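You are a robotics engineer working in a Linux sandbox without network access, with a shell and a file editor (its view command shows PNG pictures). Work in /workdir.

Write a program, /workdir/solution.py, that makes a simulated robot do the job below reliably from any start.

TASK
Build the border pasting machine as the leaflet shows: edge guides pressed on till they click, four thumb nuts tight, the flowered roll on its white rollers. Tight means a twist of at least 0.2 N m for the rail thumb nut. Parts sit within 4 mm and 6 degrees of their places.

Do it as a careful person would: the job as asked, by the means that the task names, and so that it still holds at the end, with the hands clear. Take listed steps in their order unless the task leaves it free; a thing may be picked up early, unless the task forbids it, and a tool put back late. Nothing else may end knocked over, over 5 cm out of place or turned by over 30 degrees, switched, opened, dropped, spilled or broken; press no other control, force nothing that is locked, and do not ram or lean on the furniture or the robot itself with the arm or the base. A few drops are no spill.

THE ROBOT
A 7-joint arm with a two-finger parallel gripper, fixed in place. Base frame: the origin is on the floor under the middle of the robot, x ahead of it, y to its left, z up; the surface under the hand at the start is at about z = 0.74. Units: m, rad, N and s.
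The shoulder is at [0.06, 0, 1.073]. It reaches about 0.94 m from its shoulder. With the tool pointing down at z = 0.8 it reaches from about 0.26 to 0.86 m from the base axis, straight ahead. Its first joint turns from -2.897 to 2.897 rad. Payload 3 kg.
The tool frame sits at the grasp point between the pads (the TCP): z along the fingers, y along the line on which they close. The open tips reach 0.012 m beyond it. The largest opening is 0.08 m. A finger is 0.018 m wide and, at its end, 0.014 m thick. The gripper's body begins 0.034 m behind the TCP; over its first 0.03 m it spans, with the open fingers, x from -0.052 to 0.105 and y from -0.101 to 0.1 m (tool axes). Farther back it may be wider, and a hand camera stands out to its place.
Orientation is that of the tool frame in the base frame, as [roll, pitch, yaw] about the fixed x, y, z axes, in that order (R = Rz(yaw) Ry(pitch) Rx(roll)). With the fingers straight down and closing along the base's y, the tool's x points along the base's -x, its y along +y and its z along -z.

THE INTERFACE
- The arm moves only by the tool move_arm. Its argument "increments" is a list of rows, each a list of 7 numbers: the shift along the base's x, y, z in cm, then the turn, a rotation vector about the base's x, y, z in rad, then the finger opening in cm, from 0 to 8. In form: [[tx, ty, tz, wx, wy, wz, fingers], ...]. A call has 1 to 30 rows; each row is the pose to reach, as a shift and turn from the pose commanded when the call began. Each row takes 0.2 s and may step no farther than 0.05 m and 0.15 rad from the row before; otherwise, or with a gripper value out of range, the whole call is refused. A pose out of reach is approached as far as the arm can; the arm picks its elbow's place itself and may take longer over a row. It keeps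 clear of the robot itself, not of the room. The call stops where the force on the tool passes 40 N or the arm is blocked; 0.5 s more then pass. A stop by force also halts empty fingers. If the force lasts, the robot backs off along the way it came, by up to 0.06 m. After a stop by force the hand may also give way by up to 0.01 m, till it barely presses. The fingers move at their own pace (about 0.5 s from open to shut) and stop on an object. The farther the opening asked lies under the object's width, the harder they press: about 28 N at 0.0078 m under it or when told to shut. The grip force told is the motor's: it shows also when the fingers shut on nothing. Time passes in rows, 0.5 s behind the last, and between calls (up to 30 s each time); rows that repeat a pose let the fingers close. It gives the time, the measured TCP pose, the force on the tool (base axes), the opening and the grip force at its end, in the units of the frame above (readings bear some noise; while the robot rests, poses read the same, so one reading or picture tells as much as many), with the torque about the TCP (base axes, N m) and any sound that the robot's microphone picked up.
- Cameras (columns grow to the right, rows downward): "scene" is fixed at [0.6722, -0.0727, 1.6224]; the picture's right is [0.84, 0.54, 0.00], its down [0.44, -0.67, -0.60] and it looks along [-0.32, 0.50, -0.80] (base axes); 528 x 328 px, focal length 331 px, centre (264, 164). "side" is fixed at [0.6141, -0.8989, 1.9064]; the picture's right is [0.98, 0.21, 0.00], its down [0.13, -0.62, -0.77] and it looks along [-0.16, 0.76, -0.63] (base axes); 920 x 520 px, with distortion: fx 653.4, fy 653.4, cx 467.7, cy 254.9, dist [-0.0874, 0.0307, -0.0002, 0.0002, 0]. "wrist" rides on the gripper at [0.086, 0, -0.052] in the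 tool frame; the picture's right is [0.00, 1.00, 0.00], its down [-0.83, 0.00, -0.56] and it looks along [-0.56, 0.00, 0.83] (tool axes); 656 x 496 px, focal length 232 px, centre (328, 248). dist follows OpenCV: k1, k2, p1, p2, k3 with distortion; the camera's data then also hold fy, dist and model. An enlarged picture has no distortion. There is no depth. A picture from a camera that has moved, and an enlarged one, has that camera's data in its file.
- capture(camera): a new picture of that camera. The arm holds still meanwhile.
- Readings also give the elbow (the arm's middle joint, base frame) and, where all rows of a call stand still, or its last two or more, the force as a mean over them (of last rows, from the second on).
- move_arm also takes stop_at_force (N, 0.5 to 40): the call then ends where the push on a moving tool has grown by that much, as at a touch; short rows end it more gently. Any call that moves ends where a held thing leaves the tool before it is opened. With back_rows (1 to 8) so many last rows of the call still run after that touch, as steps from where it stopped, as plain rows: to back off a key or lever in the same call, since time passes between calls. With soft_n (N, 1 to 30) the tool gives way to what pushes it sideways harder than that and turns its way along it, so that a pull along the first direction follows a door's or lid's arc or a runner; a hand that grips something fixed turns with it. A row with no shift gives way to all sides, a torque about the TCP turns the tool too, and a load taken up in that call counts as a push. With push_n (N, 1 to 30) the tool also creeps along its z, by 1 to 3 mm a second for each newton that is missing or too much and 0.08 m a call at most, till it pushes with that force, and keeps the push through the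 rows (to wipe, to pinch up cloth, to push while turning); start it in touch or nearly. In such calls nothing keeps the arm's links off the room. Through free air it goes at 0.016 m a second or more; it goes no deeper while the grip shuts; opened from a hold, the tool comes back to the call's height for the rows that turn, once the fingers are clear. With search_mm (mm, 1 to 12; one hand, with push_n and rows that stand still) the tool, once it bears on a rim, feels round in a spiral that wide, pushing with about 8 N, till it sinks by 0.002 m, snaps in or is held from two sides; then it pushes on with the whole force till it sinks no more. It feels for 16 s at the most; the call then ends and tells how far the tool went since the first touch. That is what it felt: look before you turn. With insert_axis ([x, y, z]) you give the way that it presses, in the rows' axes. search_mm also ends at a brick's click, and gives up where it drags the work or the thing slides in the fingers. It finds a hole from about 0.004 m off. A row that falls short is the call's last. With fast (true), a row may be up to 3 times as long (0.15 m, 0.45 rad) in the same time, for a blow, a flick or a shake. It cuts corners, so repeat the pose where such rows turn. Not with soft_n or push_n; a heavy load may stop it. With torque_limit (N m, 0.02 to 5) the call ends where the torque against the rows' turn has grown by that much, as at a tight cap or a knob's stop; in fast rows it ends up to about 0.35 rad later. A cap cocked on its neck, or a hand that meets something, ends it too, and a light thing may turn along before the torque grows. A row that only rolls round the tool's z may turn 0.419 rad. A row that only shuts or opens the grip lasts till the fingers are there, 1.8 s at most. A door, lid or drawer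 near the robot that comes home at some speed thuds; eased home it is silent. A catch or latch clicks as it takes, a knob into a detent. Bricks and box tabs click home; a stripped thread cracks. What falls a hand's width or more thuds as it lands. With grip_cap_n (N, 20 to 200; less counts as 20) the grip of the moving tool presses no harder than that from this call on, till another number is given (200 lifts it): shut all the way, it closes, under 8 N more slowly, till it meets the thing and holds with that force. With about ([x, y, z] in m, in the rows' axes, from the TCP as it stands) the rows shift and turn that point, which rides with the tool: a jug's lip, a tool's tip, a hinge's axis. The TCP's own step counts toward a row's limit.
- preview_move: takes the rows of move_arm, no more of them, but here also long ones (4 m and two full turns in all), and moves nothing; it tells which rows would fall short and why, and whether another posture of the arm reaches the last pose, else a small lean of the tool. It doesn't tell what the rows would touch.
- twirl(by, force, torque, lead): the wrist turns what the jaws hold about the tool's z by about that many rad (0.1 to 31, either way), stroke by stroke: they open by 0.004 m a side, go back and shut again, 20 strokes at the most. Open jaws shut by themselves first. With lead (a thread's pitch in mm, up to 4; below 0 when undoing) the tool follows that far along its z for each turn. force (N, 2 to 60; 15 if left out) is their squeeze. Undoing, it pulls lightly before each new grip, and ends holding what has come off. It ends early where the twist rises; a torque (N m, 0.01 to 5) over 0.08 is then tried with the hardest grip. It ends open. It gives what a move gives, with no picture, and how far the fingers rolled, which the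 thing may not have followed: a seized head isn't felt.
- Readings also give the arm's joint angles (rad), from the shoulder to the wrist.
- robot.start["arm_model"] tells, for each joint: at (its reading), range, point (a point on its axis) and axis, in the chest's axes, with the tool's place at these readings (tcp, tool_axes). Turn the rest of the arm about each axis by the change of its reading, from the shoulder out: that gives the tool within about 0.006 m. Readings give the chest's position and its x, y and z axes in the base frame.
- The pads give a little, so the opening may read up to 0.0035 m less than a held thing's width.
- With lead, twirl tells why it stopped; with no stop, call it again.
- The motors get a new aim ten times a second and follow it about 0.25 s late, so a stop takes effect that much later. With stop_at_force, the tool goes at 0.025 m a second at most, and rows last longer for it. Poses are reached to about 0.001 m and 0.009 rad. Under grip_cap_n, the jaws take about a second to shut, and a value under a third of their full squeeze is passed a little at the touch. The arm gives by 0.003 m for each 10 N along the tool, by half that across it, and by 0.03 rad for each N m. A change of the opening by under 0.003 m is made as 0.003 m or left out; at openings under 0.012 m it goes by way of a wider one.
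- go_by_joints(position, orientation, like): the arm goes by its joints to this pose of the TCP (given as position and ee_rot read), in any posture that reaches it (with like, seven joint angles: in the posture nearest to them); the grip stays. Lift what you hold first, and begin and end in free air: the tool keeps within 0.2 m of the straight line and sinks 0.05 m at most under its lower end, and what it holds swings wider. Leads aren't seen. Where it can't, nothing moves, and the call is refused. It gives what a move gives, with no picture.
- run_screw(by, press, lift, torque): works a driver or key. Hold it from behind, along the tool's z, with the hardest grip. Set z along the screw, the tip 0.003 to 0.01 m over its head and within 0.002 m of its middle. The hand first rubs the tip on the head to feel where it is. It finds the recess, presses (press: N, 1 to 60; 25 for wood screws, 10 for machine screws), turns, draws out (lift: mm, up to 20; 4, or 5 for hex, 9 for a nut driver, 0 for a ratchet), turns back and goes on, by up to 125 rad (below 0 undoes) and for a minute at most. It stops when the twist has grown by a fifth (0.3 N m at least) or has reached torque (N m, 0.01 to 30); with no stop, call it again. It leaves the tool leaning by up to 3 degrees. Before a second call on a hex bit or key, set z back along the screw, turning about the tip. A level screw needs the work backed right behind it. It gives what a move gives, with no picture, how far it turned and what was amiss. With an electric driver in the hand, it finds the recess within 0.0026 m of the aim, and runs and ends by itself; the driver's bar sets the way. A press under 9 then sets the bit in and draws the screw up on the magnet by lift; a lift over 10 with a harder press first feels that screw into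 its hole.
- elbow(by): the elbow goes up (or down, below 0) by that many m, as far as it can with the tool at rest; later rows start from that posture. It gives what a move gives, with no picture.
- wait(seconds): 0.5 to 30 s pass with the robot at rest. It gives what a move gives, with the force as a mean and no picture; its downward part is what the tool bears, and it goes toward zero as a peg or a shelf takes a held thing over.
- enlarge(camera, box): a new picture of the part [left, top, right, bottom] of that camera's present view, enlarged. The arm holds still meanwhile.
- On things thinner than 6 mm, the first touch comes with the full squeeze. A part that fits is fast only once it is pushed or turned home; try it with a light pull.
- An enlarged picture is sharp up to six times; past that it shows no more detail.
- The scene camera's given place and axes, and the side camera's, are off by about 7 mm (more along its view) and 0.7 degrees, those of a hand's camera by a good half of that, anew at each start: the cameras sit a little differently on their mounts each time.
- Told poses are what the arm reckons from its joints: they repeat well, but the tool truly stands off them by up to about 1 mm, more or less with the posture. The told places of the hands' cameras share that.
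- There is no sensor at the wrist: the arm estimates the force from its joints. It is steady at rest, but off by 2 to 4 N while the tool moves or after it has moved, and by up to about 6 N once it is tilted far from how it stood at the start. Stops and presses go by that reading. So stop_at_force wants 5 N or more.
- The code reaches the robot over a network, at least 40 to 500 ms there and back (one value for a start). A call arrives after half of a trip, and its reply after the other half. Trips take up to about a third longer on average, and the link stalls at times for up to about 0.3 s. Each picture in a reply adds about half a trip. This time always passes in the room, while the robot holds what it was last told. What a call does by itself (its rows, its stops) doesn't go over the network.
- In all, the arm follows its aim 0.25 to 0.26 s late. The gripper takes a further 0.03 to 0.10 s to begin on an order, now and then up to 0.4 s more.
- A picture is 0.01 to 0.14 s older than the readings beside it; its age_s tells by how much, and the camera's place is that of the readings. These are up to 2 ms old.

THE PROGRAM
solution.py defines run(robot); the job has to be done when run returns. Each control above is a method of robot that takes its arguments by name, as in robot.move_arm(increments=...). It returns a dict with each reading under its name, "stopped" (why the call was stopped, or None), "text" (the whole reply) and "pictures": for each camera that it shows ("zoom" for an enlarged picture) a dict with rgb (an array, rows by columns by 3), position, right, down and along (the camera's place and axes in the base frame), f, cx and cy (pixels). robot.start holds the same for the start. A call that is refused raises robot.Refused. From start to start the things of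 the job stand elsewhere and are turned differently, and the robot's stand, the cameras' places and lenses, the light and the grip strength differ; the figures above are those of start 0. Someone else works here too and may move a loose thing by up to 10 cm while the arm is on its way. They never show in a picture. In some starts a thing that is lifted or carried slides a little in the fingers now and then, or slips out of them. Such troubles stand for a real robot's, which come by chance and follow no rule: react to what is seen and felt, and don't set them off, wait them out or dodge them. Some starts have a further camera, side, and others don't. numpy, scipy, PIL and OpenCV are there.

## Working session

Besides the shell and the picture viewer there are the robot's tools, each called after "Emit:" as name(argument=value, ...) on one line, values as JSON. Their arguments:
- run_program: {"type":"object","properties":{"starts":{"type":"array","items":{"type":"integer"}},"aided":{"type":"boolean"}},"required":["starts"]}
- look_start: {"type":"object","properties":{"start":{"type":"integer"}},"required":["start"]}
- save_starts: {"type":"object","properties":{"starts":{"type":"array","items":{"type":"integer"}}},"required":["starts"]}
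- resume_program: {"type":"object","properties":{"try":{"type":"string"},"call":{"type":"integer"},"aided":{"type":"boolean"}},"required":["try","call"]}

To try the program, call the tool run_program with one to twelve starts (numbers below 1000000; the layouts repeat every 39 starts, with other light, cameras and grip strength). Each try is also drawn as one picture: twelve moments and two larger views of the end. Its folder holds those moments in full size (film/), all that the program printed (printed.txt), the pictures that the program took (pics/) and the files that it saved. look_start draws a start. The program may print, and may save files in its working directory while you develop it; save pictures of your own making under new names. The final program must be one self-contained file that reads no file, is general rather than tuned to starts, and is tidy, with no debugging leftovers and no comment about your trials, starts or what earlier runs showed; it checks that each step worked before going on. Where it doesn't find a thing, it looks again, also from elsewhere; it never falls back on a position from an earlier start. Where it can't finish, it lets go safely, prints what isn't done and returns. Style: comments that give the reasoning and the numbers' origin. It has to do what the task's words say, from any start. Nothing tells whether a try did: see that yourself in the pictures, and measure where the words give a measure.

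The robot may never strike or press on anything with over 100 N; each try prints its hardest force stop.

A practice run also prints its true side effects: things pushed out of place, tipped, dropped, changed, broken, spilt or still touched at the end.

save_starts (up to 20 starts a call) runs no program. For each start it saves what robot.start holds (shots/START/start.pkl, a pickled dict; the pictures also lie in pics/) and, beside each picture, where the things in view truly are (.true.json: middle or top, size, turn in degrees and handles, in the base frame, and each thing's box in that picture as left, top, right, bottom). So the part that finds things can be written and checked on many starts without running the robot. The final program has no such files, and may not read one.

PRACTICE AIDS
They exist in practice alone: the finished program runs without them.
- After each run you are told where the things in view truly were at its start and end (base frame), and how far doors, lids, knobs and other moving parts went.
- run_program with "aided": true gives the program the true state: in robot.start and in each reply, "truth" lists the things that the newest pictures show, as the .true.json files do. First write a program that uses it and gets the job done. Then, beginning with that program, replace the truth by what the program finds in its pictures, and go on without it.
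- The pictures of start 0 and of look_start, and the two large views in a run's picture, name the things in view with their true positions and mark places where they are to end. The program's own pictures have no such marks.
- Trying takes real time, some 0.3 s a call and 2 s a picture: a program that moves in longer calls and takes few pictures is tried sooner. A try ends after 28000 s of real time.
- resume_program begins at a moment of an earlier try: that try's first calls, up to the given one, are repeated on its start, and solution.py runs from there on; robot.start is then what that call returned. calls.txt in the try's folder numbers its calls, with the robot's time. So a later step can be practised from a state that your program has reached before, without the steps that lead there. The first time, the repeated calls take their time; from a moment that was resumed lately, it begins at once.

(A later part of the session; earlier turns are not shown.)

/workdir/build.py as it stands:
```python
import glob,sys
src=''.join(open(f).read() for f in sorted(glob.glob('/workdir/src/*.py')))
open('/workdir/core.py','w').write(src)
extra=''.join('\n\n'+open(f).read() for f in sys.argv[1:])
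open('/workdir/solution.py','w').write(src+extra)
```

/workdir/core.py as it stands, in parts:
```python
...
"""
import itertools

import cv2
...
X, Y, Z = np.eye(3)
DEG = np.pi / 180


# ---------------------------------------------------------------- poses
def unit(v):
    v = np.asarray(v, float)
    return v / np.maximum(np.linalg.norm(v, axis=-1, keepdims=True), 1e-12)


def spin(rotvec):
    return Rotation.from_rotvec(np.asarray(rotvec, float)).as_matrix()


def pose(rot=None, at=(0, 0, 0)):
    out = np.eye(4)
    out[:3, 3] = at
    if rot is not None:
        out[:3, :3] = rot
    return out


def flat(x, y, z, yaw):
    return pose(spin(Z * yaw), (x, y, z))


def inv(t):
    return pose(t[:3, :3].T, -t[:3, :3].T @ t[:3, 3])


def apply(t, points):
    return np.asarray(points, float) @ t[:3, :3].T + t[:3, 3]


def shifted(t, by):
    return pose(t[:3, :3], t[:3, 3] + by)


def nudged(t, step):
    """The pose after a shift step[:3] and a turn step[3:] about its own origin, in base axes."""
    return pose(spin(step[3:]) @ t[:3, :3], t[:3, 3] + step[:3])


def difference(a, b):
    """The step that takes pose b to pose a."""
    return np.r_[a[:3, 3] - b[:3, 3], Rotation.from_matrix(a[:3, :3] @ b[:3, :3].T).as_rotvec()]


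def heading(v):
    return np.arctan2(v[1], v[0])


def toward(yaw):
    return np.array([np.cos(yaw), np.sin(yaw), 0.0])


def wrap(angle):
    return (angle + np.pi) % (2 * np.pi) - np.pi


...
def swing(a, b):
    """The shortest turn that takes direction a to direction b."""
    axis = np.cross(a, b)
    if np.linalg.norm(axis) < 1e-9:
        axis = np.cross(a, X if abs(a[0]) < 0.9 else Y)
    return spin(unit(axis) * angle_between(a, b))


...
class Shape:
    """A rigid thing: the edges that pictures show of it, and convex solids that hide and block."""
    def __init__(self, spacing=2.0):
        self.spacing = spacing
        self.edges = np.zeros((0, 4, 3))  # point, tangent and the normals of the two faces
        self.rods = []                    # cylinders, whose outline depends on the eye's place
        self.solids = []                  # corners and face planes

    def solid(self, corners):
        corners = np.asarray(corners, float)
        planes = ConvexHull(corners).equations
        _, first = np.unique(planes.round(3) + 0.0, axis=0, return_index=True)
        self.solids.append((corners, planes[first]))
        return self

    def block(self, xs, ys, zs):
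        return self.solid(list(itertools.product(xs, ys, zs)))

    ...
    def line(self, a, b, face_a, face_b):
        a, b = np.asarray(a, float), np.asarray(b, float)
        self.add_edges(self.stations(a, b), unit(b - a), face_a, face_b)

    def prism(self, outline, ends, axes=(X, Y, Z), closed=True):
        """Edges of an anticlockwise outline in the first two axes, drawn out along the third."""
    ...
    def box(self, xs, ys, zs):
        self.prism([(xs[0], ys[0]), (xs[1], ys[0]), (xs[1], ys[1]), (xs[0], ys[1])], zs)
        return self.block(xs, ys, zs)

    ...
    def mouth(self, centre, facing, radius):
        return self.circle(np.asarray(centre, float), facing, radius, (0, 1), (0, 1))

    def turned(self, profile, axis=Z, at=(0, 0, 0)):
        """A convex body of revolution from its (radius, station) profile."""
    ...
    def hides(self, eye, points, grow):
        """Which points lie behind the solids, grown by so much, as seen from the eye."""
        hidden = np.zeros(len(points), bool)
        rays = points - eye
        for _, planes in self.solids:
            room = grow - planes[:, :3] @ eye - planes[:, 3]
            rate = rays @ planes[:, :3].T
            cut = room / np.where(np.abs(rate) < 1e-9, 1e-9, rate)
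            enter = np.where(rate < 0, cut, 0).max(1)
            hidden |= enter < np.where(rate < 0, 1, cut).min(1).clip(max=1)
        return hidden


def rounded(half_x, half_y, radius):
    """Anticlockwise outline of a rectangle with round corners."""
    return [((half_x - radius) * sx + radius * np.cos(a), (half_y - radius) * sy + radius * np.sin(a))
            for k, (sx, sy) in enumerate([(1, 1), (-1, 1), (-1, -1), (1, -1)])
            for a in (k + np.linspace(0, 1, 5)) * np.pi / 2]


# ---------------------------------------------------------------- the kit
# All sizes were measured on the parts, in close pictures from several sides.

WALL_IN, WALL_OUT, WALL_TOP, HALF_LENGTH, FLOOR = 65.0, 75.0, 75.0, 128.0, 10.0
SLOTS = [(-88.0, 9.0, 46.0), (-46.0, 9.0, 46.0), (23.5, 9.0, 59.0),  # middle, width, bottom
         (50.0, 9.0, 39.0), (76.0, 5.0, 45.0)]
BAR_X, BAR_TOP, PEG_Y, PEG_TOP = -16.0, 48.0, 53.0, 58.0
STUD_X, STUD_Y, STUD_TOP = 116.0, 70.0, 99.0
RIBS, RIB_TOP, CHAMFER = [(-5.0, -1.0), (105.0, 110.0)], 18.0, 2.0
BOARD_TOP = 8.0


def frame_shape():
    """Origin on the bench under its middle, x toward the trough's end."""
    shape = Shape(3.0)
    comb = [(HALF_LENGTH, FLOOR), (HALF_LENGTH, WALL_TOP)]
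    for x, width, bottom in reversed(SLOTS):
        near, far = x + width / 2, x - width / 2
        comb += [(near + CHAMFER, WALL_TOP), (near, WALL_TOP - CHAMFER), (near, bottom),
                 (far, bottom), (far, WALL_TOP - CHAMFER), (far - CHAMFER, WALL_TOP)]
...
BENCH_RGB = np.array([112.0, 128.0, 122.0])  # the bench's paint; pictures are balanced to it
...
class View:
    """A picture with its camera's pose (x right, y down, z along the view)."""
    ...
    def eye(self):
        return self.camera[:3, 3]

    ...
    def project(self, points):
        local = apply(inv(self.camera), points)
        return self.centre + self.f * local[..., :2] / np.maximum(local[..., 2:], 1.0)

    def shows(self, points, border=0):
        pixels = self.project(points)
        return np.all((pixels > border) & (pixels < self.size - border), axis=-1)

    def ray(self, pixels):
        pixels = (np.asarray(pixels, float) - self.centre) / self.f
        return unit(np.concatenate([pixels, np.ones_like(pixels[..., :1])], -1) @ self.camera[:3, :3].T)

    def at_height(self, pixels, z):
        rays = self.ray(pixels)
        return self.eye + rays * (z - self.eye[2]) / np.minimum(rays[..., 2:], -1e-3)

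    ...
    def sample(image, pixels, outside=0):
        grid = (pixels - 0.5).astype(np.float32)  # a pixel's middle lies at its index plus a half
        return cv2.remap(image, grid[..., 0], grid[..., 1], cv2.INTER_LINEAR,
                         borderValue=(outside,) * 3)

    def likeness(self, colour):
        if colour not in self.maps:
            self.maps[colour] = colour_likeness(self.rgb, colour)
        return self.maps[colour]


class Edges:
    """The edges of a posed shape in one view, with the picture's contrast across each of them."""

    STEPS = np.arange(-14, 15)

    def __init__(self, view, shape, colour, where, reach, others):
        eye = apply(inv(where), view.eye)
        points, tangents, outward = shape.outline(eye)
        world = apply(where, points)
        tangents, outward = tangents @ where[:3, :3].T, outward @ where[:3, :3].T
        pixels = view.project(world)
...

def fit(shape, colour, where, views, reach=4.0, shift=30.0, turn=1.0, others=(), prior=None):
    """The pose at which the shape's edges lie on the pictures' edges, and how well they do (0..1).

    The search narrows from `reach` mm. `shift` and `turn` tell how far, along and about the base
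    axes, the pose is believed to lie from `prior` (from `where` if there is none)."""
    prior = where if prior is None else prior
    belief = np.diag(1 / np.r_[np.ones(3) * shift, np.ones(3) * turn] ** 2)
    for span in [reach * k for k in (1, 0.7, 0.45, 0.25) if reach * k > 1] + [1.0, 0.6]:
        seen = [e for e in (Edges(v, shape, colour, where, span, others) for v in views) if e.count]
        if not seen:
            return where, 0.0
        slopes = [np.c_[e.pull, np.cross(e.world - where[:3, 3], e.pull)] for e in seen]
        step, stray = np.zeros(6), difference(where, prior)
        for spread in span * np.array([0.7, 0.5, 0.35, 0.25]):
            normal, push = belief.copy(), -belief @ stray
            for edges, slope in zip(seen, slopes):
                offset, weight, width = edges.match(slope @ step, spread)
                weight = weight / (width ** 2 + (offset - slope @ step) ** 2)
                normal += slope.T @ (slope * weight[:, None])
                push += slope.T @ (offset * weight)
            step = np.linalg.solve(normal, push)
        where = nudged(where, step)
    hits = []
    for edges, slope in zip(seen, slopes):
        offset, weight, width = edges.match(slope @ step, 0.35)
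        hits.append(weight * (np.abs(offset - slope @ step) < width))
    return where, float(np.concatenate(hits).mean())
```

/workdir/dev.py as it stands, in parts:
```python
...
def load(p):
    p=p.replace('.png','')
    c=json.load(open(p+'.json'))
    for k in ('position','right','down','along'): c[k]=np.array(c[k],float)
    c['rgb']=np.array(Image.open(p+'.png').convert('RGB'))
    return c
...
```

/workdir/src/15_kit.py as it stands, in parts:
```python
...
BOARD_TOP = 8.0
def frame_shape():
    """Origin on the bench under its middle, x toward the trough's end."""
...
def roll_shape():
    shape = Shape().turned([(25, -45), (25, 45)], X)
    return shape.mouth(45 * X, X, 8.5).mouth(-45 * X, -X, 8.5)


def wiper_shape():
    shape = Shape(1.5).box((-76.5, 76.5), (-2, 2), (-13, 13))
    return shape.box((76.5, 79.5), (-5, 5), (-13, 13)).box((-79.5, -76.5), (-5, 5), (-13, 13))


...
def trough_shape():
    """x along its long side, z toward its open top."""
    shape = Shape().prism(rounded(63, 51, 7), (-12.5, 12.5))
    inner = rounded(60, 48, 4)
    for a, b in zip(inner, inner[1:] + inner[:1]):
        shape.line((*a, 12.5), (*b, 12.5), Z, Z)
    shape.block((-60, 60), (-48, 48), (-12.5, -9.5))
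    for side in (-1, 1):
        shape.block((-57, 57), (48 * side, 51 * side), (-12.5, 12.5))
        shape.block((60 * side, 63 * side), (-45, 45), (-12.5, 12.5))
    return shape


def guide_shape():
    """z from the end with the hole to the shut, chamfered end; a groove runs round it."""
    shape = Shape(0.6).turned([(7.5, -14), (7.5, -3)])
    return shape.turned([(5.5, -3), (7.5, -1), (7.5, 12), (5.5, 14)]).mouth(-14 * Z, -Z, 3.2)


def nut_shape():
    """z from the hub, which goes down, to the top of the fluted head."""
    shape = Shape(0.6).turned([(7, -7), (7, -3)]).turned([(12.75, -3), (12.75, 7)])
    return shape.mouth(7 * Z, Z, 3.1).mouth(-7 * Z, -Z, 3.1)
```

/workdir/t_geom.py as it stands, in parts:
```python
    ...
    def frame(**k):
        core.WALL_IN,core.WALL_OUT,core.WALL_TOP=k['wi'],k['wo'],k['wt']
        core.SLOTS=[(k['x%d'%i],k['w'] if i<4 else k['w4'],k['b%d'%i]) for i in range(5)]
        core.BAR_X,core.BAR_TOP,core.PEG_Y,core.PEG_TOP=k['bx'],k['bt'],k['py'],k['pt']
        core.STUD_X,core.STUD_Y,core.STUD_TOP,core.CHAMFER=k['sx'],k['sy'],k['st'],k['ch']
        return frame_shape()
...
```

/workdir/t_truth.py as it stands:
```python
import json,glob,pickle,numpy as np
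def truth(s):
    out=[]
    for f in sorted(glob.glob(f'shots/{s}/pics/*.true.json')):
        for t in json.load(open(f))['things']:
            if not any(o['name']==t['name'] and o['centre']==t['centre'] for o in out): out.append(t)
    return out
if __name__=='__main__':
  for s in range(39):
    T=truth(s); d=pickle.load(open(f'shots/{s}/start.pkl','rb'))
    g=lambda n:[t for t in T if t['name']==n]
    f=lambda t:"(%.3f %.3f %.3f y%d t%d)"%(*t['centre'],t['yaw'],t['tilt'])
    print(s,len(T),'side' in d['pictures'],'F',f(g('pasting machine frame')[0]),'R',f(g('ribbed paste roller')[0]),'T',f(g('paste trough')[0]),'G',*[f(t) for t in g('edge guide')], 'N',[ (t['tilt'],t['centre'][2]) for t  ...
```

```bash
cd /workdir && python - <<'E'
s=open('src/00_head.py').read()
s=s.replace("import itertools\n","import functools\nimport itertools\n")
s=s.replace("DEG = np.pi / 180\n","DEG = np.pi / 180\nBENCH = 740.0  # the bench's height, as given\n")
open('src/00_head.py','w').write(s)

s=open('src/10_shapes.py').read()
s=s.replace('''        return hidden


def rounded''','''        return hidden

    def distance(self, points, most):
        """How far points lie outside the solids (too little near corners), up to `most`."""
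        found = np.full(len(points), float(most))
        if self.bounds is None:
            self.bounds = np.array([[corners.min(0), corners.max(0)] for corners, _ in self.solids])
        low, high = self.bounds[:, 0] - most, self.bounds[:, 1] + most
        near = np.flatnonzero(np.all((points > low.min(0)) & (points < high.max(0)), axis=1))
        if len(near):
            points = points[near]
            for i in np.flatnonzero(np.all((low < points.max(0)) & (high > points.min(0)), axis=1)):
                planes = self.solids[i][1]
                found[near] = np.minimum(found[near], (planes[:, :3] @ points.T + planes[:, 3:]).max(0))
        return found

    def skin(self, spacing):
        """Points on the solids' faces, about so far apart, and their corners."""
        points = []
        for corners, _ in self.solids:
            for a, b, c in corners[ConvexHull(corners).simplices]:
                count = int(2 * max(np.linalg.norm([b - a, c - a, c - b], axis=1)) / spacing) + 2
                u, v = np.array(np.triu_indices(count)) / (count - 1)
                points.append(a + np.outer(v - u, b - a) + np.outer(u, c - a))
        points = np.vstack([corners for corners, _ in self.solids] + points)
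        return points[np.unique((points / spacing).round(), axis=0, return_index=True)[1]]


def rounded''')
s=s.replace('''        self.solids = []                  # corners and face planes
''','''        self.solids = []                  # corners and face planes
        self.bounds = None
''')
open('src/10_shapes.py','w').write(s)

s=open('src/15_kit.py').read()
s=s.replace('''Shape().prism(rounded(63, 51, 7), (-12.5, 12.5))
    inner = rounded(60, 48, 4)
    for a, b in zip(inner, inner[1:] + inner[:1]):
        shape.line((*a, 12.5), (*b, 12.5), Z, Z)''','''Shape().prism(rounded(62.8, 50.8, 7.4), (-12, 12))  # its bevels show it a little small
    inner = rounded(60.1, 48.1, 4.7)
    for a, b in zip(inner, inner[1:] + inner[:1]):
        shape.line((*a, 12), (*b, 12), Z, Z)''')
s=s.replace("mouth(45 * X, X, 8.5).mouth(-45 * X, -X, 8.5)","mouth(45 * X, X, 8.9).mouth(-45 * X, -X, 8.9)")
s=s.replace("mouth(-14 * Z, -Z, 3.2)","mouth(-14 * Z, -Z, 3.4)")
s=s.replace("[(7, -7), (7, -3)]","[(7.7, -7), (7.7, -3)]").replace("Z, 3.1)","Z, 3.3)")
s=s.replace('''box((-76.5, 76.5), (-2, 2), (-13, 13))
    return shape.box((76.5, 79.5), (-5, 5), (-13, 13)).box((-79.5, -76.5), (-5, 5), (-13, 13))''','''box((-76.3, 76.3), (-1.9, 1.9), (-13, 13))
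    return shape.box((76.3, 79.3), (-5, 5), (-13, 13)).box((-79.3, -76.3), (-5, 5), (-13, 13))''')
s+='''

def sheet(corners):
    """A flat thing of which pictures show the outline only; corners anticlockwise from its face."""
    shape, corners = Shape(4.0), np.array(corners, float)
    face = unit(np.cross(corners[1] - corners[0], corners[2] - corners[1]))
    for a, b in zip(corners, np.roll(corners, -1, axis=0)):
        shape.line(a, b, face, 0.01 * unit(np.cross(b - a, face)) - face)
    return shape


def board_shape(rests):
    """A parts board with its rests: (x, y, half width, half length, top)."""
    shape = sheet([(130 * x, 140 * y, BOARD_TOP) for x, y in [(1, 1), (-1, 1), (-1, -1), (1, -1)]])
    for x, y, half_x, half_y, top in [(0, 0, 130, 140, BOARD_TOP), *rests]:
        shape.block((x - half_x, x + half_x), (y - half_y, y + half_y), (0, top))
    return shape


def leaflet_shape():
    """It leans back along y, on a prop."""
    face = [(-210, -96.5, 0), (210, -96.5, 0), (210, 96.5, 265), (-210, 96.5, 265)]
    return sheet(face).solid([*face, (-210, 96.5, 0), (210, 96.5, 0)])


FRAME, LEAFLET = frame_shape(), leaflet_shape()
CRADLES = [(-99, 40), (-40.5, 28), (7, 26), (53.5, 26), (101.5, 22)]  # x and top; y is -56 +- 70
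ROLLER_BOARD = board_shape([(x, y, 11.5, 5.5, top) for x, top in CRADLES for y in (-126, 14)]
                           + [(-60, 89, 22, 40, 16), (31, 65, 3, 3, 18), (89, 65, 3, 3, 18)])
RAIL_BOARD = board_shape([(x, -45, 5, 38, 16) for x in (-78, 78)])
BENCH_SLAB = Shape().block((-2000, 2000), (-2000, 2000), (0, BENCH))
'''
open('src/15_kit.py','w').write(s)

s=open('src/20_vision.py').read()
s=s.replace("def fit(shape, colour, where, views, reach=4.0, shift=30.0, turn=1.0, others=(), prior=None):","def fit(shape, colour, where, views, reach=4.0, shift=30.0, turn=1.0, others=(), prior=None,\n        axes=np.eye(3)):")
s=s.replace("""along and about the base
    axes, the pose""","""along and about the
    `axes`, the pose""")
s=s.replace("""    belief = np.diag(1 / np.r_[np.ones(3) * shift, np.ones(3) * turn] ** 2)
""","""    both = np.kron(np.eye(2), axes)
    belief = both / np.r_[np.ones(3) * shift, np.ones(3) * turn] ** 2 @ both.T
""")
open('src/20_vision.py','w').write(s)
E
cat > src/30_arm.py <<'E'


# ---------------------------------------------------------------- the hand and the arm
# The hand's outline was measured in pictures of it; it agrees with the sizes that are given.

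TIP = 12.0                          # the fingers' reach beyond the TCP
DOWN = np.diag([1.0, -1.0, -1.0])   # the tool pointing down, its camera toward +x


def fingers_shape(opening):
    shape = Shape()
    levels = [(9, 14.5, TIP), (9, 14.5, -6), (10.5, 25.5, -24), (10.5, 25.5, -34)]  # x, thickness, z
    for side, part in itertools.product((-1, 1), (levels[:2], levels[1:])):
        shape.solid([(x * k, side * (opening / 2 + y), z)
                     for x, thickness, z in part for k in (-1, 1) for y in (0, thickness)])
    return shape


def slab(outline, half):
    return [(x, y, -behind) for x, behind in outline for y in (-half, half)]


PALM = Shape().solid(slab([(-17, 34), (17, 34), (28, 95), (28, 110), (-28, 110), (-28, 95)], 101))
FITTINGS = (Shape().solid(slab([(96, 50), (110, 70), (90, 83), (76, 63)], 12))   # camera
            .solid(slab([(28, 90), (80, 68), (84, 78), (32, 100)], 8))           # its stalk
            .block((-52, -20), (-18, 18), (-82, -45))                            # plug
            .turned([(48, -260), (48, -110)]))                                   # wrist
BODY_SKIN = np.vstack([PALM.skin(7.0), FITTINGS.skin(7.0)])
FINGER_SKIN = fingers_shape(20.0).skin(3.0)


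@functools.cache
def hand_skin(opening):
    """Points on the hand, and the room that each must keep: the fingertips are placed to about a
    millimetre, while the body, which is known less well, swings with each error of angle."""
    fingers = FINGER_SKIN + np.outer(np.sign(FINGER_SKIN[:, 1]) * (opening - 20) / 2, Y)
    return (np.vstack([fingers, BODY_SKIN]),
            np.r_[np.where(fingers[:, 2] > -10, 1.0, 1.5), np.full(len(BODY_SKIN), 4.0)])


def tilt_and_yaw(tool):
    """The tool's lean from straight down (a rotation vector) and its camera side's heading."""
    lean = swing(-Z, tool[:3, 2])
    return Rotation.from_matrix(lean).as_rotvec(), heading(lean.T @ tool[:3, 0])


def leaning(tilt, yaw, at):
    return pose(spin(tilt) @ spin(Z * yaw) @ DOWN, at)


class Arm:
    """The robot's last readings, its reach and its moves."""

    def __init__(self, robot):
        self.robot = robot
        self.note(robot.start)
        self.opening = 80.0
        model = robot.start['arm_model']
        chest = pose(np.array(robot.start['chest axes']).T, np.array(robot.start['chest position']) * 1000)
        self.points = apply(chest, np.array(model['point']) * 1000)
        self.axes = unit(np.array(model['axis']) @ chest[:3, :3].T)
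        self.zero, self.zero_tool = self.joints, self.tool
        self.limits = np.array(model['range']).T + [[0.1], [-0.1]]
        self.limits[0, 3] = 0.62  # short of the stretched elbow, where the arm can't be steered
        self.crosses = np.cross(np.eye(3), self.axes[:, None])

    def note(self, reply):
        self.tool = pose(Rotation.from_euler('xyz', reply['ee_rot']).as_matrix(),
                         np.array(reply['position']) * 1000)
        self.width = reply['gripper_width'] * 1000
        self.force = np.array(reply['contact_force'])
        self.joints = np.array(reply['joint angles'])
        self.stopped, self.text = reply['stopped'], reply['text']
        return reply

    def azimuth(self, point):
        return heading(point - self.points[0])

    def chain(self, joints):
        """The joints' points and axes, and the tool's pose."""
        turns = (joints - self.zero)[:, None, None]
        turns = np.eye(3) + np.sin(turns) * self.crosses + (1 - np.cos(turns)) * self.crosses @ self.crosses
        moved, points, axes = np.eye(4), [], []
        for point, axis, turn in zip(self.points, self.axes, turns):
            points.append(apply(moved, point))
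            axes.append(moved[:3, :3] @ axis)
            moved = moved @ pose(turn, point - turn @ point)
        return np.array(points), np.array(axes), moved @ self.zero_tool

    def posture(self, tool):
        """Joint angles for a pose with the elbow straight up, or None where it is out of reach."""
        azimuth = self.azimuth(tool[:3, 3] - 200 * tool[:3, 2])
        joints = np.array([azimuth, 0.4, 0, 1.7, 0, 1.0, wrap(azimuth - tilt_and_yaw(tool)[1] + np.pi)])
        scale, used = np.r_[1, 1, 1, 300, 300, 300], [0, 1, 3, 4, 5, 6]
        for _ in range(20):
            points, axes, reached = self.chain(joints)
            miss = difference(tool, reached) * scale
            if np.linalg.norm(miss) < 0.5:
                low, high = self.limits
                joints[6] = wrap(joints[6] - (low[6] + high[6]) / 2) + (low[6] + high[6]) / 2
                return joints if np.all((joints > low) & (joints < high)) else None
            slope = (np.c_[np.cross(axes, reached[:3, 3] - points), axes] * scale)[used]
            step = np.linalg.solve(slope @ slope.T + 100 * np.eye(6), slope @ miss)
            joints[used] += step / max(1, np.abs(step).max() / 0.5)
        return None

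    def forearm(self, joints):
        """Middles of balls of 85 mm radius that hold the forearm and the wrist."""
        points = self.chain(joints)[0]
        return points[3] + np.outer(np.linspace(0.2, 1, 5), points[4] - points[3])

    def sweep(self, start, end, stride=30.0):
        """Poses from one to another, turning the way round that the last joint allows."""
        (tilt_a, yaw_a), (tilt_b, yaw_b) = tilt_and_yaw(start), tilt_and_yaw(end)
        joints = self.posture(end)
        turn = wrap(self.azimuth(end[:3, 3]) - self.azimuth(start[:3, 3])) - (joints[6] - self.joints[6])
        turn += wrap(yaw_b - yaw_a - turn)
        shift = end[:3, 3] - start[:3, 3]
        count = int(max(np.linalg.norm(shift) / stride, np.linalg.norm([*(tilt_b - tilt_a), turn]) / 0.1)) + 1
        return [leaning(tilt_a + k * (tilt_b - tilt_a), yaw_a + k * turn, start[:3, 3] + k * shift)
                for k in np.linspace(0, 1, count + 1)]

    def follow(self, way, stride=30.0, **options):
        """Go through poses, `stride` mm a row at most. Tells whether the arm got through.

        Rows count from the pose last commanded; reckoning them from the measured one takes the
        arm's standing error out with each call."""
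        rows = []
        for a, b in zip([self.tool, *way], way):
            step = difference(b, a)
            count = int(max(np.linalg.norm(step[:3]) / stride, np.linalg.norm(step[3:]) / 0.11)) + 1
            rows += [nudged(a, step * (k + 1) / count) for k in range(count)]
        while rows:
            steps = [difference(row, self.tool) for row in rows[:30]]
            steps = list(itertools.takewhile(lambda s: np.linalg.norm(s[3:]) < 2.3, steps))
            self.send(steps, **options)
            if self.stopped or np.linalg.norm(difference(rows[len(steps) - 1], self.tool)[:3]) > 8:
                return False
            rows = rows[len(steps):]
        return True

    def send(self, steps, **options):
        rows = [[float(v) for v in (*step[:3] / 10, *step[3:], self.opening / 10)] for step in steps]
        return self.note(self.robot.move_arm(increments=rows, **options))

    def settle(self, tool):
        """Take up the last tenths of a millimetre and of a degree."""
        for _ in range(3):
            miss = difference(tool, self.tool)
            if np.linalg.norm(miss[:3]) < 0.25 and np.linalg.norm(miss[3:]) < 0.0015:
                break
            self.follow([tool, tool])

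    def set_opening(self, opening):
        self.opening = float(np.clip(opening, 0, 80))
        self.send([np.zeros(6)] * 3)
E
cat > src/25_search.py <<'E'


# ---------------------------------------------------------------- searching by colour

def patch(xs, ys, z, spacing=4.0):
    """Points that fill a level rectangle."""
    axes = [np.linspace(a, b, int((b - a) / spacing) + 1) for a, b in (xs, ys)]
    return np.array([(x, y, z) for x, y in itertools.product(*axes)])


def border(half_x, half_y, z):
    return np.vstack([patch((-half_x, half_x), (y, y), z) for y in (-half_y, half_y)]
                     + [patch((x, x), (-half_y, half_y), z) for x in (-half_x, half_x)])


class Pattern:
    """Points (x, y, height over the bench) at which a thing shows its colour, and points round it
    at which it doesn't. It looks the same again after a turn by `period`."""

    def __init__(self, colour, inside, outside, period=np.pi, cell=2.0):
        self.colour, self.period, self.cell = colour, period, cell
        self.points = np.vstack([inside, outside])
        self.weights = np.r_[np.full(len(inside), 1 / len(inside)), np.full(len(outside), -1 / len(outside))]

    def search(self, views, middle, half, least):
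        """(score, pose on the bench) of the places within a square that match, the best first."""
        reach = np.linalg.norm(self.points[:, :2], axis=1).max()
        rim = int(reach / self.cell) + 2
        axis = np.arange(-(half // self.cell + rim), half // self.cell + rim + 1) * self.cell
        grid = np.stack(np.meshgrid(middle[0] + axis, middle[1] + axis), axis=-1)
        layers = {z: mosaic(views, self.colour, grid, BENCH + z) for z in np.unique(self.points[:, 2])}
        best, best_yaw = np.full(grid.shape[:2], -1.0), np.zeros(grid.shape[:2])
        turns = int(self.period / min(0.4, 2.5 * self.cell / reach)) + 1
        for yaw in np.arange(turns) * self.period / turns:
            cells = (self.points @ spin(Z * yaw).T / self.cell).round().astype(int) + rim
            score = 0
            for z, layer in layers.items():
                kernel, level = np.zeros((2 * rim + 1,) * 2, np.float32), self.points[:, 2] == z
                np.add.at(kernel, (cells[level, 1], cells[level, 0]), self.weights[level])
                score = score + cv2.filter2D(layer, -1, kernel)
            best_yaw[score > best] = yaw
            best = np.maximum(best, score)
        inner = np.s_[rim:-rim, rim:-rim]
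        best, best_yaw, grid = best[inner], best_yaw[inner], grid[inner]
        peaks = np.argwhere((best > least) & (best == ndimage.maximum_filter(best, 9)))
        found = [(best[i, j], flat(*grid[i, j], BENCH, best_yaw[i, j])) for i, j in peaks]
        return sorted(found, key=lambda sighting: -sighting[0])


def mosaic(views, colour, grid, z):
    """A colour's likeness on a level grid: the mean of the views that show each point, in which
    near and steep ones count most."""
    points = np.dstack([grid, np.full(grid.shape[:2], z)])
    total, weights = 0, 1e-4
    for view in views:
        pixels = view.project(points)
        weight = view.sample(view.uncovered(), pixels) * (400 / np.linalg.norm(points - view.eye, axis=2)) ** 3
        total, weights = total + weight * view.sample(view.likeness(colour), pixels), weights + weight
    return (total / weights).astype(np.float32)


FRAME_PATTERN = Pattern(
    'green', np.vstack([patch((-120, 120), (-70, 70), 10, 20), *(patch((-122, 122), (y, y), 68) for y in (-70, 70))]),
    np.vstack([border(145, 97, 0), border(145, 97, 68)]), cell=5.0)
BOARD_PATTERN = Pattern('tan', np.vstack([border(122, 132, 8), border(100, 110, 8)]), border(140, 150, 8), cell=4.0)
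LEAFLET_PATTERN = Pattern(
    'white', np.vstack([patch((-200, 200), (y, y), z) for y, z in [(-88, 12), (-38, 80), (13, 150)]]),
    np.vstack([patch((-200, 200), (-112, -112), 0),
               *([(x, y, z)] * 15 for x in (-225, 225) for y, z in [(-88, 12), (-38, 80), (13, 150)])]),
    period=2 * np.pi, cell=6.0)
E
python - <<'E'
s=open('/workdir/src/20_vision.py').read()
s=s.replace('''        return self.maps[colour]
''','''        return self.maps[colour]

    def uncovered(self, others=()):
        """For each pixel, whether it shows the bench's level past the hand and these things."""
        if others or 'uncovered' not in self.maps:
            pixels = np.dstack(np.meshgrid(*(np.arange(2, side, 4) for side in self.size)))
            points = self.at_height(pixels, BENCH + 14).reshape(-1, 3)
            hidden = self.ray(pixels)[..., 2].ravel() > -0.3  # too shallow to tell a place
            for shape, where in [*self.screens, *others]:
                hidden |= shape.hides(apply(inv(where), self.eye), apply(inv(where), points), 1.5)
            self.maps['uncovered'] = cv2.resize(np.float32(~hidden).reshape(pixels.shape[:2]), tuple(self.size))
        return self.maps['uncovered']
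''')
open('/workdir/src/20_vision.py','w').write(s)
E
python build.py && cat > t_scene.py <<'E'
from core import *
import pickle,time
from t_truth import truth
for s in range(39):
    d=pickle.load(open(f'shots/{s}/start.pkl','rb')); T=[t for t in truth(s) if t['name']=='pasting machine frame'][0]
    t=time.time(); v=View(d['pictures']['scene'])
    f=FRAME_PATTERN.search([v],(400,300),600,0.25)
    print(s,[(round(sc,2),(p[:2,3]-np.array(T['centre'][:2])*1000).round().tolist(),round((heading(p[:3,0])/DEG-T['yaw']+90)%180-90)) for sc,p in f[:3]],round(time.time()-t,2))
E
python t_scene.py
```

```text
0 [(np.float64(0.7), [-3.0, 9.0], 0)] 0.53
1 [(np.float64(0.68), [24.0, -35.0], 1), (np.float64(0.66), [-1.0, -10.0], 1)] 0.49
2 [(np.float64(0.63), [2.0, 15.0], -3)] 0.5
3 [(np.float64(0.71), [-2.0, -4.0], 1)] 0.48
4 [(np.float64(0.68), [-12.0, -6.0], 3), (np.float64(0.58), [-42.0, -46.0], -87)] 0.48
5 [(np.float64(0.59), [-9.0, -4.0], 5), (np.float64(0.5), [-74.0, 11.0], 1)] 0.48
6 [(np.float64(0.61), [16.0, -3.0], -2)] 0.48
7 [(np.float64(0.71), [10.0, -15.0], 2), (np.float64(0.6), [-30.0, -25.0], -88), (np.float64(0.34), [85.0, 40.0], -88)] 0.48
8 [(np.float64(0.72), [-36.0, 26.0], 1), (np.float64(0.72), [4.0, -4.0], 1)] 0.48
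9 [(np.float64(0.64), [12.0, -6.0], 0), (np.float64(0.63), [-23.0, -11.0], 0), (np.float64(0.48), [2.0, -56.0], -41)] 0.47
10 [(np.float64(0.67), [13.0, -9.0], -1), (np.float64(0.53), [-22.0, -54.0], 89), (np.float64(0.49), [-52.0, 6.0], -1)] 0.48
11 [(np.float64(0.61), [8.0, 1.0], 0), (np.float64(0.51), [-32.0, -54.0], -82)] 0.48
12 [(np.float64(0.71), [8.0, 15.0], -2), (np.float64(0.57), [-7.0, -30.0], 88), (np.float64(0.42), [63.0, -20.0], -2)] 0.49
13 [(np.float64(0.64), [-15.0, -15.0], -2), (np.float64(0.52), [-50.0, -60.0], 88), (np.float64(0.5), [15.0, -65.0], 2)] 0.48
14 [(np.float64(0.75), [-24.0, 1.0], 1)] 0.55
15 [(np.float64(0.62), [-25.0, -5.0], 1), (np.float64(0.5), [-55.0, -45.0], 1), (np.float64(0.29), [80.0, 40.0], 79)] 0.48
16 [(np.float64(0.74), [-14.0, -6.0], 2)] 0.48
17 [(np.float64(0.65), [-15.0, -1.0], -2)] 0.48
18 [(np.float64(0.7), [-11.0, -25.0], -1)] 0.49
19 [(np.float64(0.65), [-8.0, -21.0], -3), (np.float64(0.47), [52.0, -11.0], -44)] 0.46
20 [(np.float64(0.69), [16.0, -53.0], -2), (np.float64(0.64), [-14.0, -13.0], -2)] 0.47
21 [(np.float64(0.78), [1.0, -4.0], 2)] 0.5
22 [(np.float64(0.72), [-9.0, 6.0], -1), (np.float64(0.59), [-24.0, -44.0], -86)] 0.52
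23 [(np.float64(0.62), [27.0, 3.0], 2), (np.float64(0.49), [-38.0, 8.0], 2)] 0.48
24 [(np.float64(0.64), [9.0, -3.0], -1), (np.float64(0.55), [-26.0, -58.0], -83)] 0.55
25 [(np.float64(0.73), [2.0, 3.0], 2)] 0.52
26 [(np.float64(0.61), [5.0, -21.0], -1)] 0.47
27 [(np.float64(0.75), [-28.0, -10.0], 0)] 0.54
28 [(np.float64(0.8), [28.0, 9.0], 1)] 0.55
29 [(np.float64(0.64), [2.0, 3.0], 0)] 0.5
30 [(np.float64(0.65), [4.0, -24.0], 2), (np.float64(0.62), [-36.0, 6.0], 2)] 0.5
31 [(np.float64(0.74), [3.0, 7.0], -3), (np.float64(0.72), [-27.0, -3.0], 2)] 0.51
32 [(np.float64(0.67), [-11.0, -16.0], -5), (np.float64(0.55), [-51.0, -41.0], 85)] 0.53
33 [(np.float64(0.64), [-4.0, -7.0], 1), (np.float64(0.58), [-29.0, 38.0], -89)] 0.52
34 [(np.float64(0.66), [-16.0, 13.0], 2)] 0.55
35 [(np.float64(0.65), [-14.0, 4.0], -1), (np.float64(0.29), [136.0, 464.0], -87)] 0.53
36 [(np.float64(0.67), [-5.0, 3.0], 5), (np.float64(0.66), [-40.0, 28.0], 5)] 0.5
37 [(np.float64(0.67), [5.0, -3.0], -4), (np.float64(0.55), [-35.0, -38.0], 86)] 0.54
38 [(np.float64(0.65), [-33.0, 29.0], -2), (np.float64(0.64), [-8.0, 29.0], -6)] 0.53
```

```bash
cd /workdir && cat > t_stats.py <<'E'
from core import *
from t_truth import truth
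rows=[]
for s in range(39):
    T=truth(s); F=[t for t in T if t['name']=='pasting machine frame'][0]; f=np.array(F['centre'])*1000-[60,0,0]
    P=np.array([t['centre'] for t in T if t is not F])*1000-[60,0,0]
    az=wrap(np.arctan2(P[:,1],P[:,0])-heading(f))/DEG; r=np.hypot(P[:,0],P[:,1])
    L=P@spin(Z*heading(f)); 
    print(s,len(P),'frame r %.0f az %.0f'%(np.hypot(*f[:2]),heading(f)/DEG),'az %.0f..%.0f r %.0f..%.0f'%(az.min(),az.max(),r.min(),r.max()),' radial %.0f..%.0f tang %.0f..%.0f'%(L[:,0].min(),L[:,0].max(),L[:,1].min(),L[:,1].max()))
E
python t_stats.py
```

```text
0 15 frame r 525 az 64 az -50..31 r 407..807  radial 295..753 tang -384..379
1 15 frame r 715 az 43 az -30..32 r 555..846  radial 531..781 tang -329..417
2 15 frame r 676 az 56 az -36..32 r 512..842  radial 428..768 tang -404..400
3 15 frame r 641 az 51 az -29..33 r 507..840  radial 476..786 tang -383..406
4 15 frame r 540 az 52 az -36..38 r 477..749  radial 383..707 tang -338..390
5 15 frame r 607 az 56 az -48..36 r 415..771  radial 348..692 tang -383..412
6 15 frame r 541 az 53 az -47..32 r 525..796  radial 389..731 tang -413..411
7 15 frame r 631 az 49 az -36..34 r 539..862  radial 444..821 tang -336..422
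8 15 frame r 513 az 52 az -47..39 r 395..724  radial 320..669 tang -340..401
9 15 frame r 598 az 52 az -44..35 r 444..818  radial 379..718 tang -361..391
10 15 frame r 619 az 46 az -33..37 r 535..831  radial 486..776 tang -336..410
11 15 frame r 563 az 46 az -33..38 r 483..791  radial 454..718 tang -388..396
12 15 frame r 546 az 46 az -41..41 r 426..716  radial 365..614 tang -333..406
13 15 frame r 631 az 56 az -33..30 r 488..849  radial 451..793 tang -377..381
14 15 frame r 716 az 50 az -29..31 r 583..889  radial 542..815 tang -338..402
15 15 frame r 502 az 6 az -46..39 r 386..717  radial 340..659 tang -380..409
16 15 frame r 482 az 53 az -49..40 r 405..685  radial 276..656 tang -393..384
17 15 frame r 674 az 54 az -33..32 r 514..815  radial 452..748 tang -412..385
18 15 frame r 636 az 56 az -41..37 r 474..857  radial 403..808 tang -386..418
19 15 frame r 611 az 47 az -36..36 r 528..811  radial 451..705 tang -366..404
20 15 frame r 462 az 42 az -45..41 r 442..776  radial 389..642 tang -395..436
21 15 frame r 593 az 46 az -35..37 r 443..828  radial 419..764 tang -330..430
22 15 frame r 487 az 61 az -59..36 r 364..751  radial 226..667 tang -392..373
23 15 frame r 462 az 57 az -49..35 r 370..751  radial 290..678 tang -408..363
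24 15 frame r 549 az 66 az -44..32 r 321..779  radial 299..706 tang -401..374
25 15 frame r 557 az 41 az -30..39 r 500..777  radial 446..711 tang -347..404
26 15 frame r 626 az 51 az -37..35 r 434..785  radial 413..760 tang -364..394
27 15 frame r 501 az 42 az -51..42 r 436..678  radial 324..609 tang -432..379
28 15 frame r 493 az 54 az -51..35 r 472..810  radial 333..706 tang -423..397
29 15 frame r 510 az 38 az -41..53 r 468..738  radial 316..701 tang -380..447
30 15 frame r 538 az 63 az -52..35 r 335..768  radial 269..701 tang -350..396
31 15 frame r 524 az 49 az -36..39 r 431..784  radial 402..665 tang -376..415
32 15 frame r 580 az 53 az -46..34 r 455..802  radial 397..779 tang -407..378
33 15 frame r 648 az 42 az -43..37 r 464..785  radial 432..716 tang -421..389
34 15 frame r 658 az 49 az -27..34 r 520..845  radial 501..784 tang -342..421
35 15 frame r 521 az 53 az -44..38 r 455..816  radial 342..714 tang -360..402
36 15 frame r 429 az 61 az -49..34 r 338..785  radial 262..703 tang -420..370
37 15 frame r 502 az 61 az -42..35 r 328..729  radial 286..704 tang -374..374
38 15 frame r 661 az 56 az -33..31 r 524..865  radial 500..840 tang -397..392
```

```bash
cd /workdir && cat > src/35_camera.py <<'E'


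# ---------------------------------------------------------------- the hand's camera

class Camera:
    """Takes the pictures, and learns how the camera truly sits on the hand and how it tints."""

    def __init__(self, arm):
        self.arm = arm
        self.lens = View(arm.robot.start['pictures']['wrist'])
        self.seat = inv(arm.tool) @ self.lens.told
        self.mount, self.balance = np.eye(4), np.ones(3)

    def picture(self, points):
        """A picture from where the hand is, enlarged as far as it still holds these points."""
        lens = self.lens
        lens.camera = self.arm.tool @ self.seat @ self.mount
        pixels = np.clip(lens.project(points), 0, lens.size)
        size = lens.size * np.clip((np.ptp(pixels, axis=0) / lens.size).max(), 1 / 6, 1)
        corner = np.clip((pixels.min(0) + pixels.max(0) - size) / 2, 0, lens.size - size)
        reply = self.arm.robot.enlarge(camera='wrist', box=[int(v) for v in (*corner, *(corner + size))])
        view = View(reply['pictures']['zoom'], self.mount, self.balance)
        view.screens = [(fingers_shape(self.arm.width), self.arm.tool), (PALM, self.arm.tool)]
        return view

    def viewpoint(self, target, distance, side, slant):
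        """The tool's pose that sees a target from a heading, `slant` off the vertical. The target
        lies 22 degrees off the tool's z, in the middle of what the fingers leave free."""
        rot = spin(Z * side) @ spin(Y * (slant - 22 * DEG)) @ DOWN
        eye = target + distance * (np.sin(slant) * toward(side) + np.cos(slant) * Z)
        return pose(rot, eye - rot @ self.seat[:3, 3])

    def learn_tint(self, views, points):
        """Balance the colours on points of which most lie on the bare bench."""
        rgb = np.vstack([view.sample(view.rgb, view.project(points[view.shows(points)])[None])[0]
                         for view in views if view.shows(points).any()]) + 1
        ratios = rgb / rgb[:, 1:2] / (BENCH_RGB / BENCH_RGB[1])
        gain = 1 / np.median(ratios[np.all(np.abs(ratios - 1) < 0.2, axis=1)], axis=0)
        self.balance = self.balance * gain
        for view in views:
            view.rgb *= np.float32(gain)
            view.maps.clear()

    def learn_mount(self, views, frame):
        """Find the mount with which views of the frame from all sides agree; gives its pose."""
        samples = []
        for view in views:
            seen, quality = fit(FRAME, 'green', frame, [view], reach=10)
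            if quality > 0.45:
                edges = Edges(view, FRAME, 'green', seen, 1, ())
                samples.append((view, apply(inv(seen), edges.world), edges))

        def misses(guess):
            mount, where = nudged(np.eye(4), guess[:6]), nudged(frame, guess[6:])
            # Beliefs: the mount's given error, and a frame that stands flat on the bench.
            rows = [guess[:6] / np.repeat([4, 0.008], 3), [(where[2, 3] - BENCH) / 0.3], where[:2, 2] / 0.001]
            for view, points, edges in samples:
                view.camera = view.told @ mount
                off = ((view.project(apply(where, points)) - edges.pixels) * edges.across).sum(1)
                rows.append(off / np.median(edges.scale) / 0.1 / np.sqrt(len(off)))
            return np.concatenate(rows)

        found = least_squares(misses, np.zeros(12), x_scale=np.tile(np.repeat([1, 0.002], 3), 2)).x
        self.mount = nudged(np.eye(4), found[:6])
        return nudged(frame, found[6:]), len(samples)
E
cat > src/40_bench.py <<'E'


# ---------------------------------------------------------------- the bench and ways over it

class Trouble(Exception):
    """A step didn't work out."""


UPRIGHT = {'shift': (30, 30, 0.5), 'turn': (0.002, 0.002, 1)}  # beliefs for what stands flat
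TALLEST = 270.0  # the leaflet's height


def corners_round(middle, half, yaw=0.0):
    return middle + np.array(list(itertools.product(*((-h, h) for h in half)))) @ spin(Z * yaw).T


class Bench:
    """What stands where, and how the hand gets about between it."""

    def __init__(self, robot):
        self.arm = Arm(robot)
        self.camera = Camera(self.arm)
        self.frame = None
        self.fixtures = [(BENCH_SLAB, flat(0, 0, TALLEST, 0))]  # till it is known what stands there
        self.parts = []

    def things(self, but=None):
        found = self.fixtures + [(part.kind.shape, part.pose) for part in self.parts if part is not but]
        return found if self.frame is None else [*found, (FRAME, self.frame)]

    def gaps(self, points, but=None, most=20.0):
        return np.min([shape.distance(apply(inv(where), points), most)
                       for shape, where in self.things(but)], axis=0)

    def room(self, tool, opening, but=None, most=20.0):
        """How much more room the hand has at a pose than it must keep."""
        points, margins = hand_skin(round(opening))
        return (self.gaps(apply(tool, points), but, most + margins.max()) - margins).min()

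    def reachable(self, tool):
        joints = self.arm.posture(tool)
        return joints is not None and self.gaps(self.arm.forearm(joints), most=90).min() > 85

    def travel(self, goal, load=None):
        """Go up, across and down, no higher than it takes to pass everything by 12 mm."""
        arm, start = self.arm, self.arm.tool
        held = None if load is None else apply(load.grip, load.kind.skin)

        def clear(tool):
            return (self.room(tool, arm.opening, load, 12) >= 12
                    and (load is None or self.gaps(apply(tool, held), load, 12).min() >= 12))

        for height in min(start[2, 3], goal[2, 3]) + np.array([0, 20, 40, 65, 95, 130, 180, 240, 310]):
            ends = [shifted(end, Z * max(0, height - end[2, 3])) for end in (start, goal)]
            if arm.posture(ends[1]) is None:
                continue
            way = arm.sweep(*ends, stride=25)
            if all(clear(tool) for tool in way):
                # A repeated pose keeps the arm, which lags, from cutting a corner.
                if not arm.follow([way[0], *way, way[-1], goal, goal], stride=40 if load is None else 26):
                    raise Trouble(f'the arm was held up on its way ({arm.stopped})')
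                return
        raise Trouble('no clear way was found')

    def view(self, target, distance, half, turns=(0,), slants=(15, 25, 35, 45)):
        """A picture of the box round a target, from the first viewpoint that is free. Turns and
        slants are in degrees; the turns count from the side that faces the robot."""
        facing = self.arm.azimuth(target) + np.pi
        for turn, slant in itertools.product(turns, slants):
            tool = self.camera.viewpoint(target, distance, facing + turn * DEG, slant * DEG)
            if self.room(tool, self.arm.opening) >= 15 and self.reachable(tool):
                self.travel(tool)
                return self.camera.picture(corners_round(target, half, facing))
        return None

    def overview(self, x, y):
        return self.view(np.array([x, y, BENCH]), 430, (230, 290, 0))

    def find_frame(self):
        """Its place to a centimetre or two. The scene camera tells where to look first."""
        shoulder, ahead = self.arm.points[0], self.arm.azimuth(self.arm.tool[:3, 3])
        scene = View(self.arm.robot.start['pictures']['scene'])
        places = [where[:3, 3] for _, where in FRAME_PATTERN.search([scene], shoulder, 850, 0.4)[:2]]
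        for place in places + [shoulder + 550 * toward(ahead + turn * DEG) for turn in (0, 40, -40, 80, -80)]:
            view = self.overview(*place[:2])
            for _, where in FRAME_PATTERN.search([view], place, 250, 0.5) if view else ():
                return where, view
        raise Trouble('the frame was not found')

    def survey_views(self):
        """Overlapping pictures of the bench to both sides of the frame."""
        where, view = self.find_frame()
        about = flat(*where[:3, 3], self.arm.azimuth(where[:3, 3]))
        places = [(-110, y, 0) for y in (130, 380)] + [(130, y, 0) for y in (380, 130, -130, -380)]
        places += [(-110, y, 0) for y in (-380, -130)]
        views = [view, *filter(None, (self.overview(x, y) for x, y, _ in apply(about, places)))]
        self.camera.learn_tint(views, apply(where, np.vstack([border(150, 105, 0), border(180, 135, 0)])))
        return where, views

    def stand_frame_and_leaflet(self, guess, views):
        where = FRAME_PATTERN.search(views, guess[:3, 3], 60, -1)[0][1]
        nearest = sorted(views, key=lambda view: np.linalg.norm(view.eye - where[:3, 3]))[:3]
        fits = [fit(FRAME, 'green', fit(FRAME, 'green', where @ flat(0, 0, 0, turn), nearest, 14, **UPRIGHT)[0],
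                    nearest, 6, **UPRIGHT) for turn in (0, np.pi)]
        self.frame = max(fits, key=lambda found: found[1])[0]
        self.fixtures = [(BENCH_SLAB, np.eye(4))]
        for _, where in LEAFLET_PATTERN.search(views, self.frame[:3, 3], 600, 0.35)[:1]:
            self.fixtures.append((LEAFLET, fit(LEAFLET, 'white', where, views, 20, **UPRIGHT)[0]))
        return fits

    def calibrate(self, views):
        middle = apply(self.frame, (0, 0, 45))
        close = [self.view(middle, 250, (150, 150, 40), [turn], (slant, 30, 45))
                 for turn, slant in [(-90, 42), (0, 5), (90, 42), (180, 15)]]
        close = [view for view in close if view]
        self.frame, count = self.camera.learn_mount(close + views[:1], self.frame)
        for view in views + close:
            view.camera = view.told @ self.camera.mount
        return close
E
cat > x_survey.py <<'E'
def run(robot):
    import pickle
    bench = Bench(robot)
    where, views = bench.survey_views()
    fits = bench.stand_frame_and_leaflet(where, views)
    print('frame', bench.frame[:3, 3].round(1), heading(bench.frame[:3, 0]) / DEG, [round(q, 2) for _, q in fits], 'tint', bench.camera.balance.round(3))
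    for shape, where in bench.fixtures[1:]:
        print('leaflet', where[:3, 3].round(1), heading(where[:3, 0]) / DEG)
    close = bench.calibrate(views)
    print('frame', bench.frame[:3, 3].round(1), heading(bench.frame[:3, 0]) / DEG, 'mount', (difference(bench.camera.mount, np.eye(4)) * [1, 1, 1, 1e3, 1e3, 1e3]).round(2), len(views), len(close))
    arm = bench.arm
    print(arm.joints, arm.posture(arm.tool))
    bench.camera.picture(apply(arm.tool, corners_round(np.zeros(3), (15, 60, 15))))
    arm.set_opening(20)
    bench.camera.picture(apply(arm.tool, corners_round(np.zeros(3), (15, 30, 15))))
    pickle.dump(dict(mount=bench.camera.mount, seat=bench.camera.seat, balance=bench.camera.balance, frame=bench.frame, fixtures=[w for _, w in bench.fixtures], width=arm.width, n=len(views)), open('state.pkl', 'wb'))
E
python build.py x_survey.py && python - <<'E'
from core import *
import pickle,time
class R: start=pickle.load(open('shots/0/start.pkl','rb'))
b=Bench(R); a=b.arm
t=time.time(); print(a.posture(a.tool),a.joints,time.time()-t, len(hand_skin(80)[0]))
for r in (300,350,500,700,780,800,820,850):
    print(r,[None if (q:=a.posture(pose(spin(Z*np.pi)@spin(Y*l*DEG)@DOWN,(60+r,0,770)))) is None else q[[1,3,5]].round(2).tolist() for l in (-50,-20,0,15,30)])
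t=time.time(); print(b.room(a.tool,80),time.time()-t)
E
```

```text
[ 1.44439224e+00 -1.72042638e-01  0.00000000e+00  2.25713734e+00
 -2.26923869e-04  1.05777331e+00  1.44241445e+00] [ 1.332 -0.173  0.108  2.257  0.021  1.058  1.426] 0.00146484375 4106
300 [[0.47, 2.39, 1.15], [0.22, 2.77, 0.49], None, None, None]
350 [[0.55, 2.22, 1.24], [0.3, 2.62, 0.58], [0.26, 2.83, 0.05], [0.36, 2.94, -0.42], None]
500 [[0.87, 1.59, 1.56], [0.56, 2.1, 0.83], [0.47, 2.36, 0.31], [0.48, 2.5, -0.11], None]
700 [None, [1.13, 1.02, 1.35], [0.88, 1.54, 0.72], [0.82, 1.76, 0.3], [0.84, 1.89, -0.11]]
780 [None, None, [1.19, 0.95, 1.0], [1.03, 1.34, 0.51], [1.01, 1.52, 0.09]]
800 [None, None, None, [1.1, 1.19, 0.58], [1.06, 1.41, 0.15]]
820 [None, None, None, [1.2, 1.02, 0.67], [1.13, 1.28, 0.21]]
850 [None, None, None, None, [1.25, 1.04, 0.33]]
20.0 0.0004088878631591797
```

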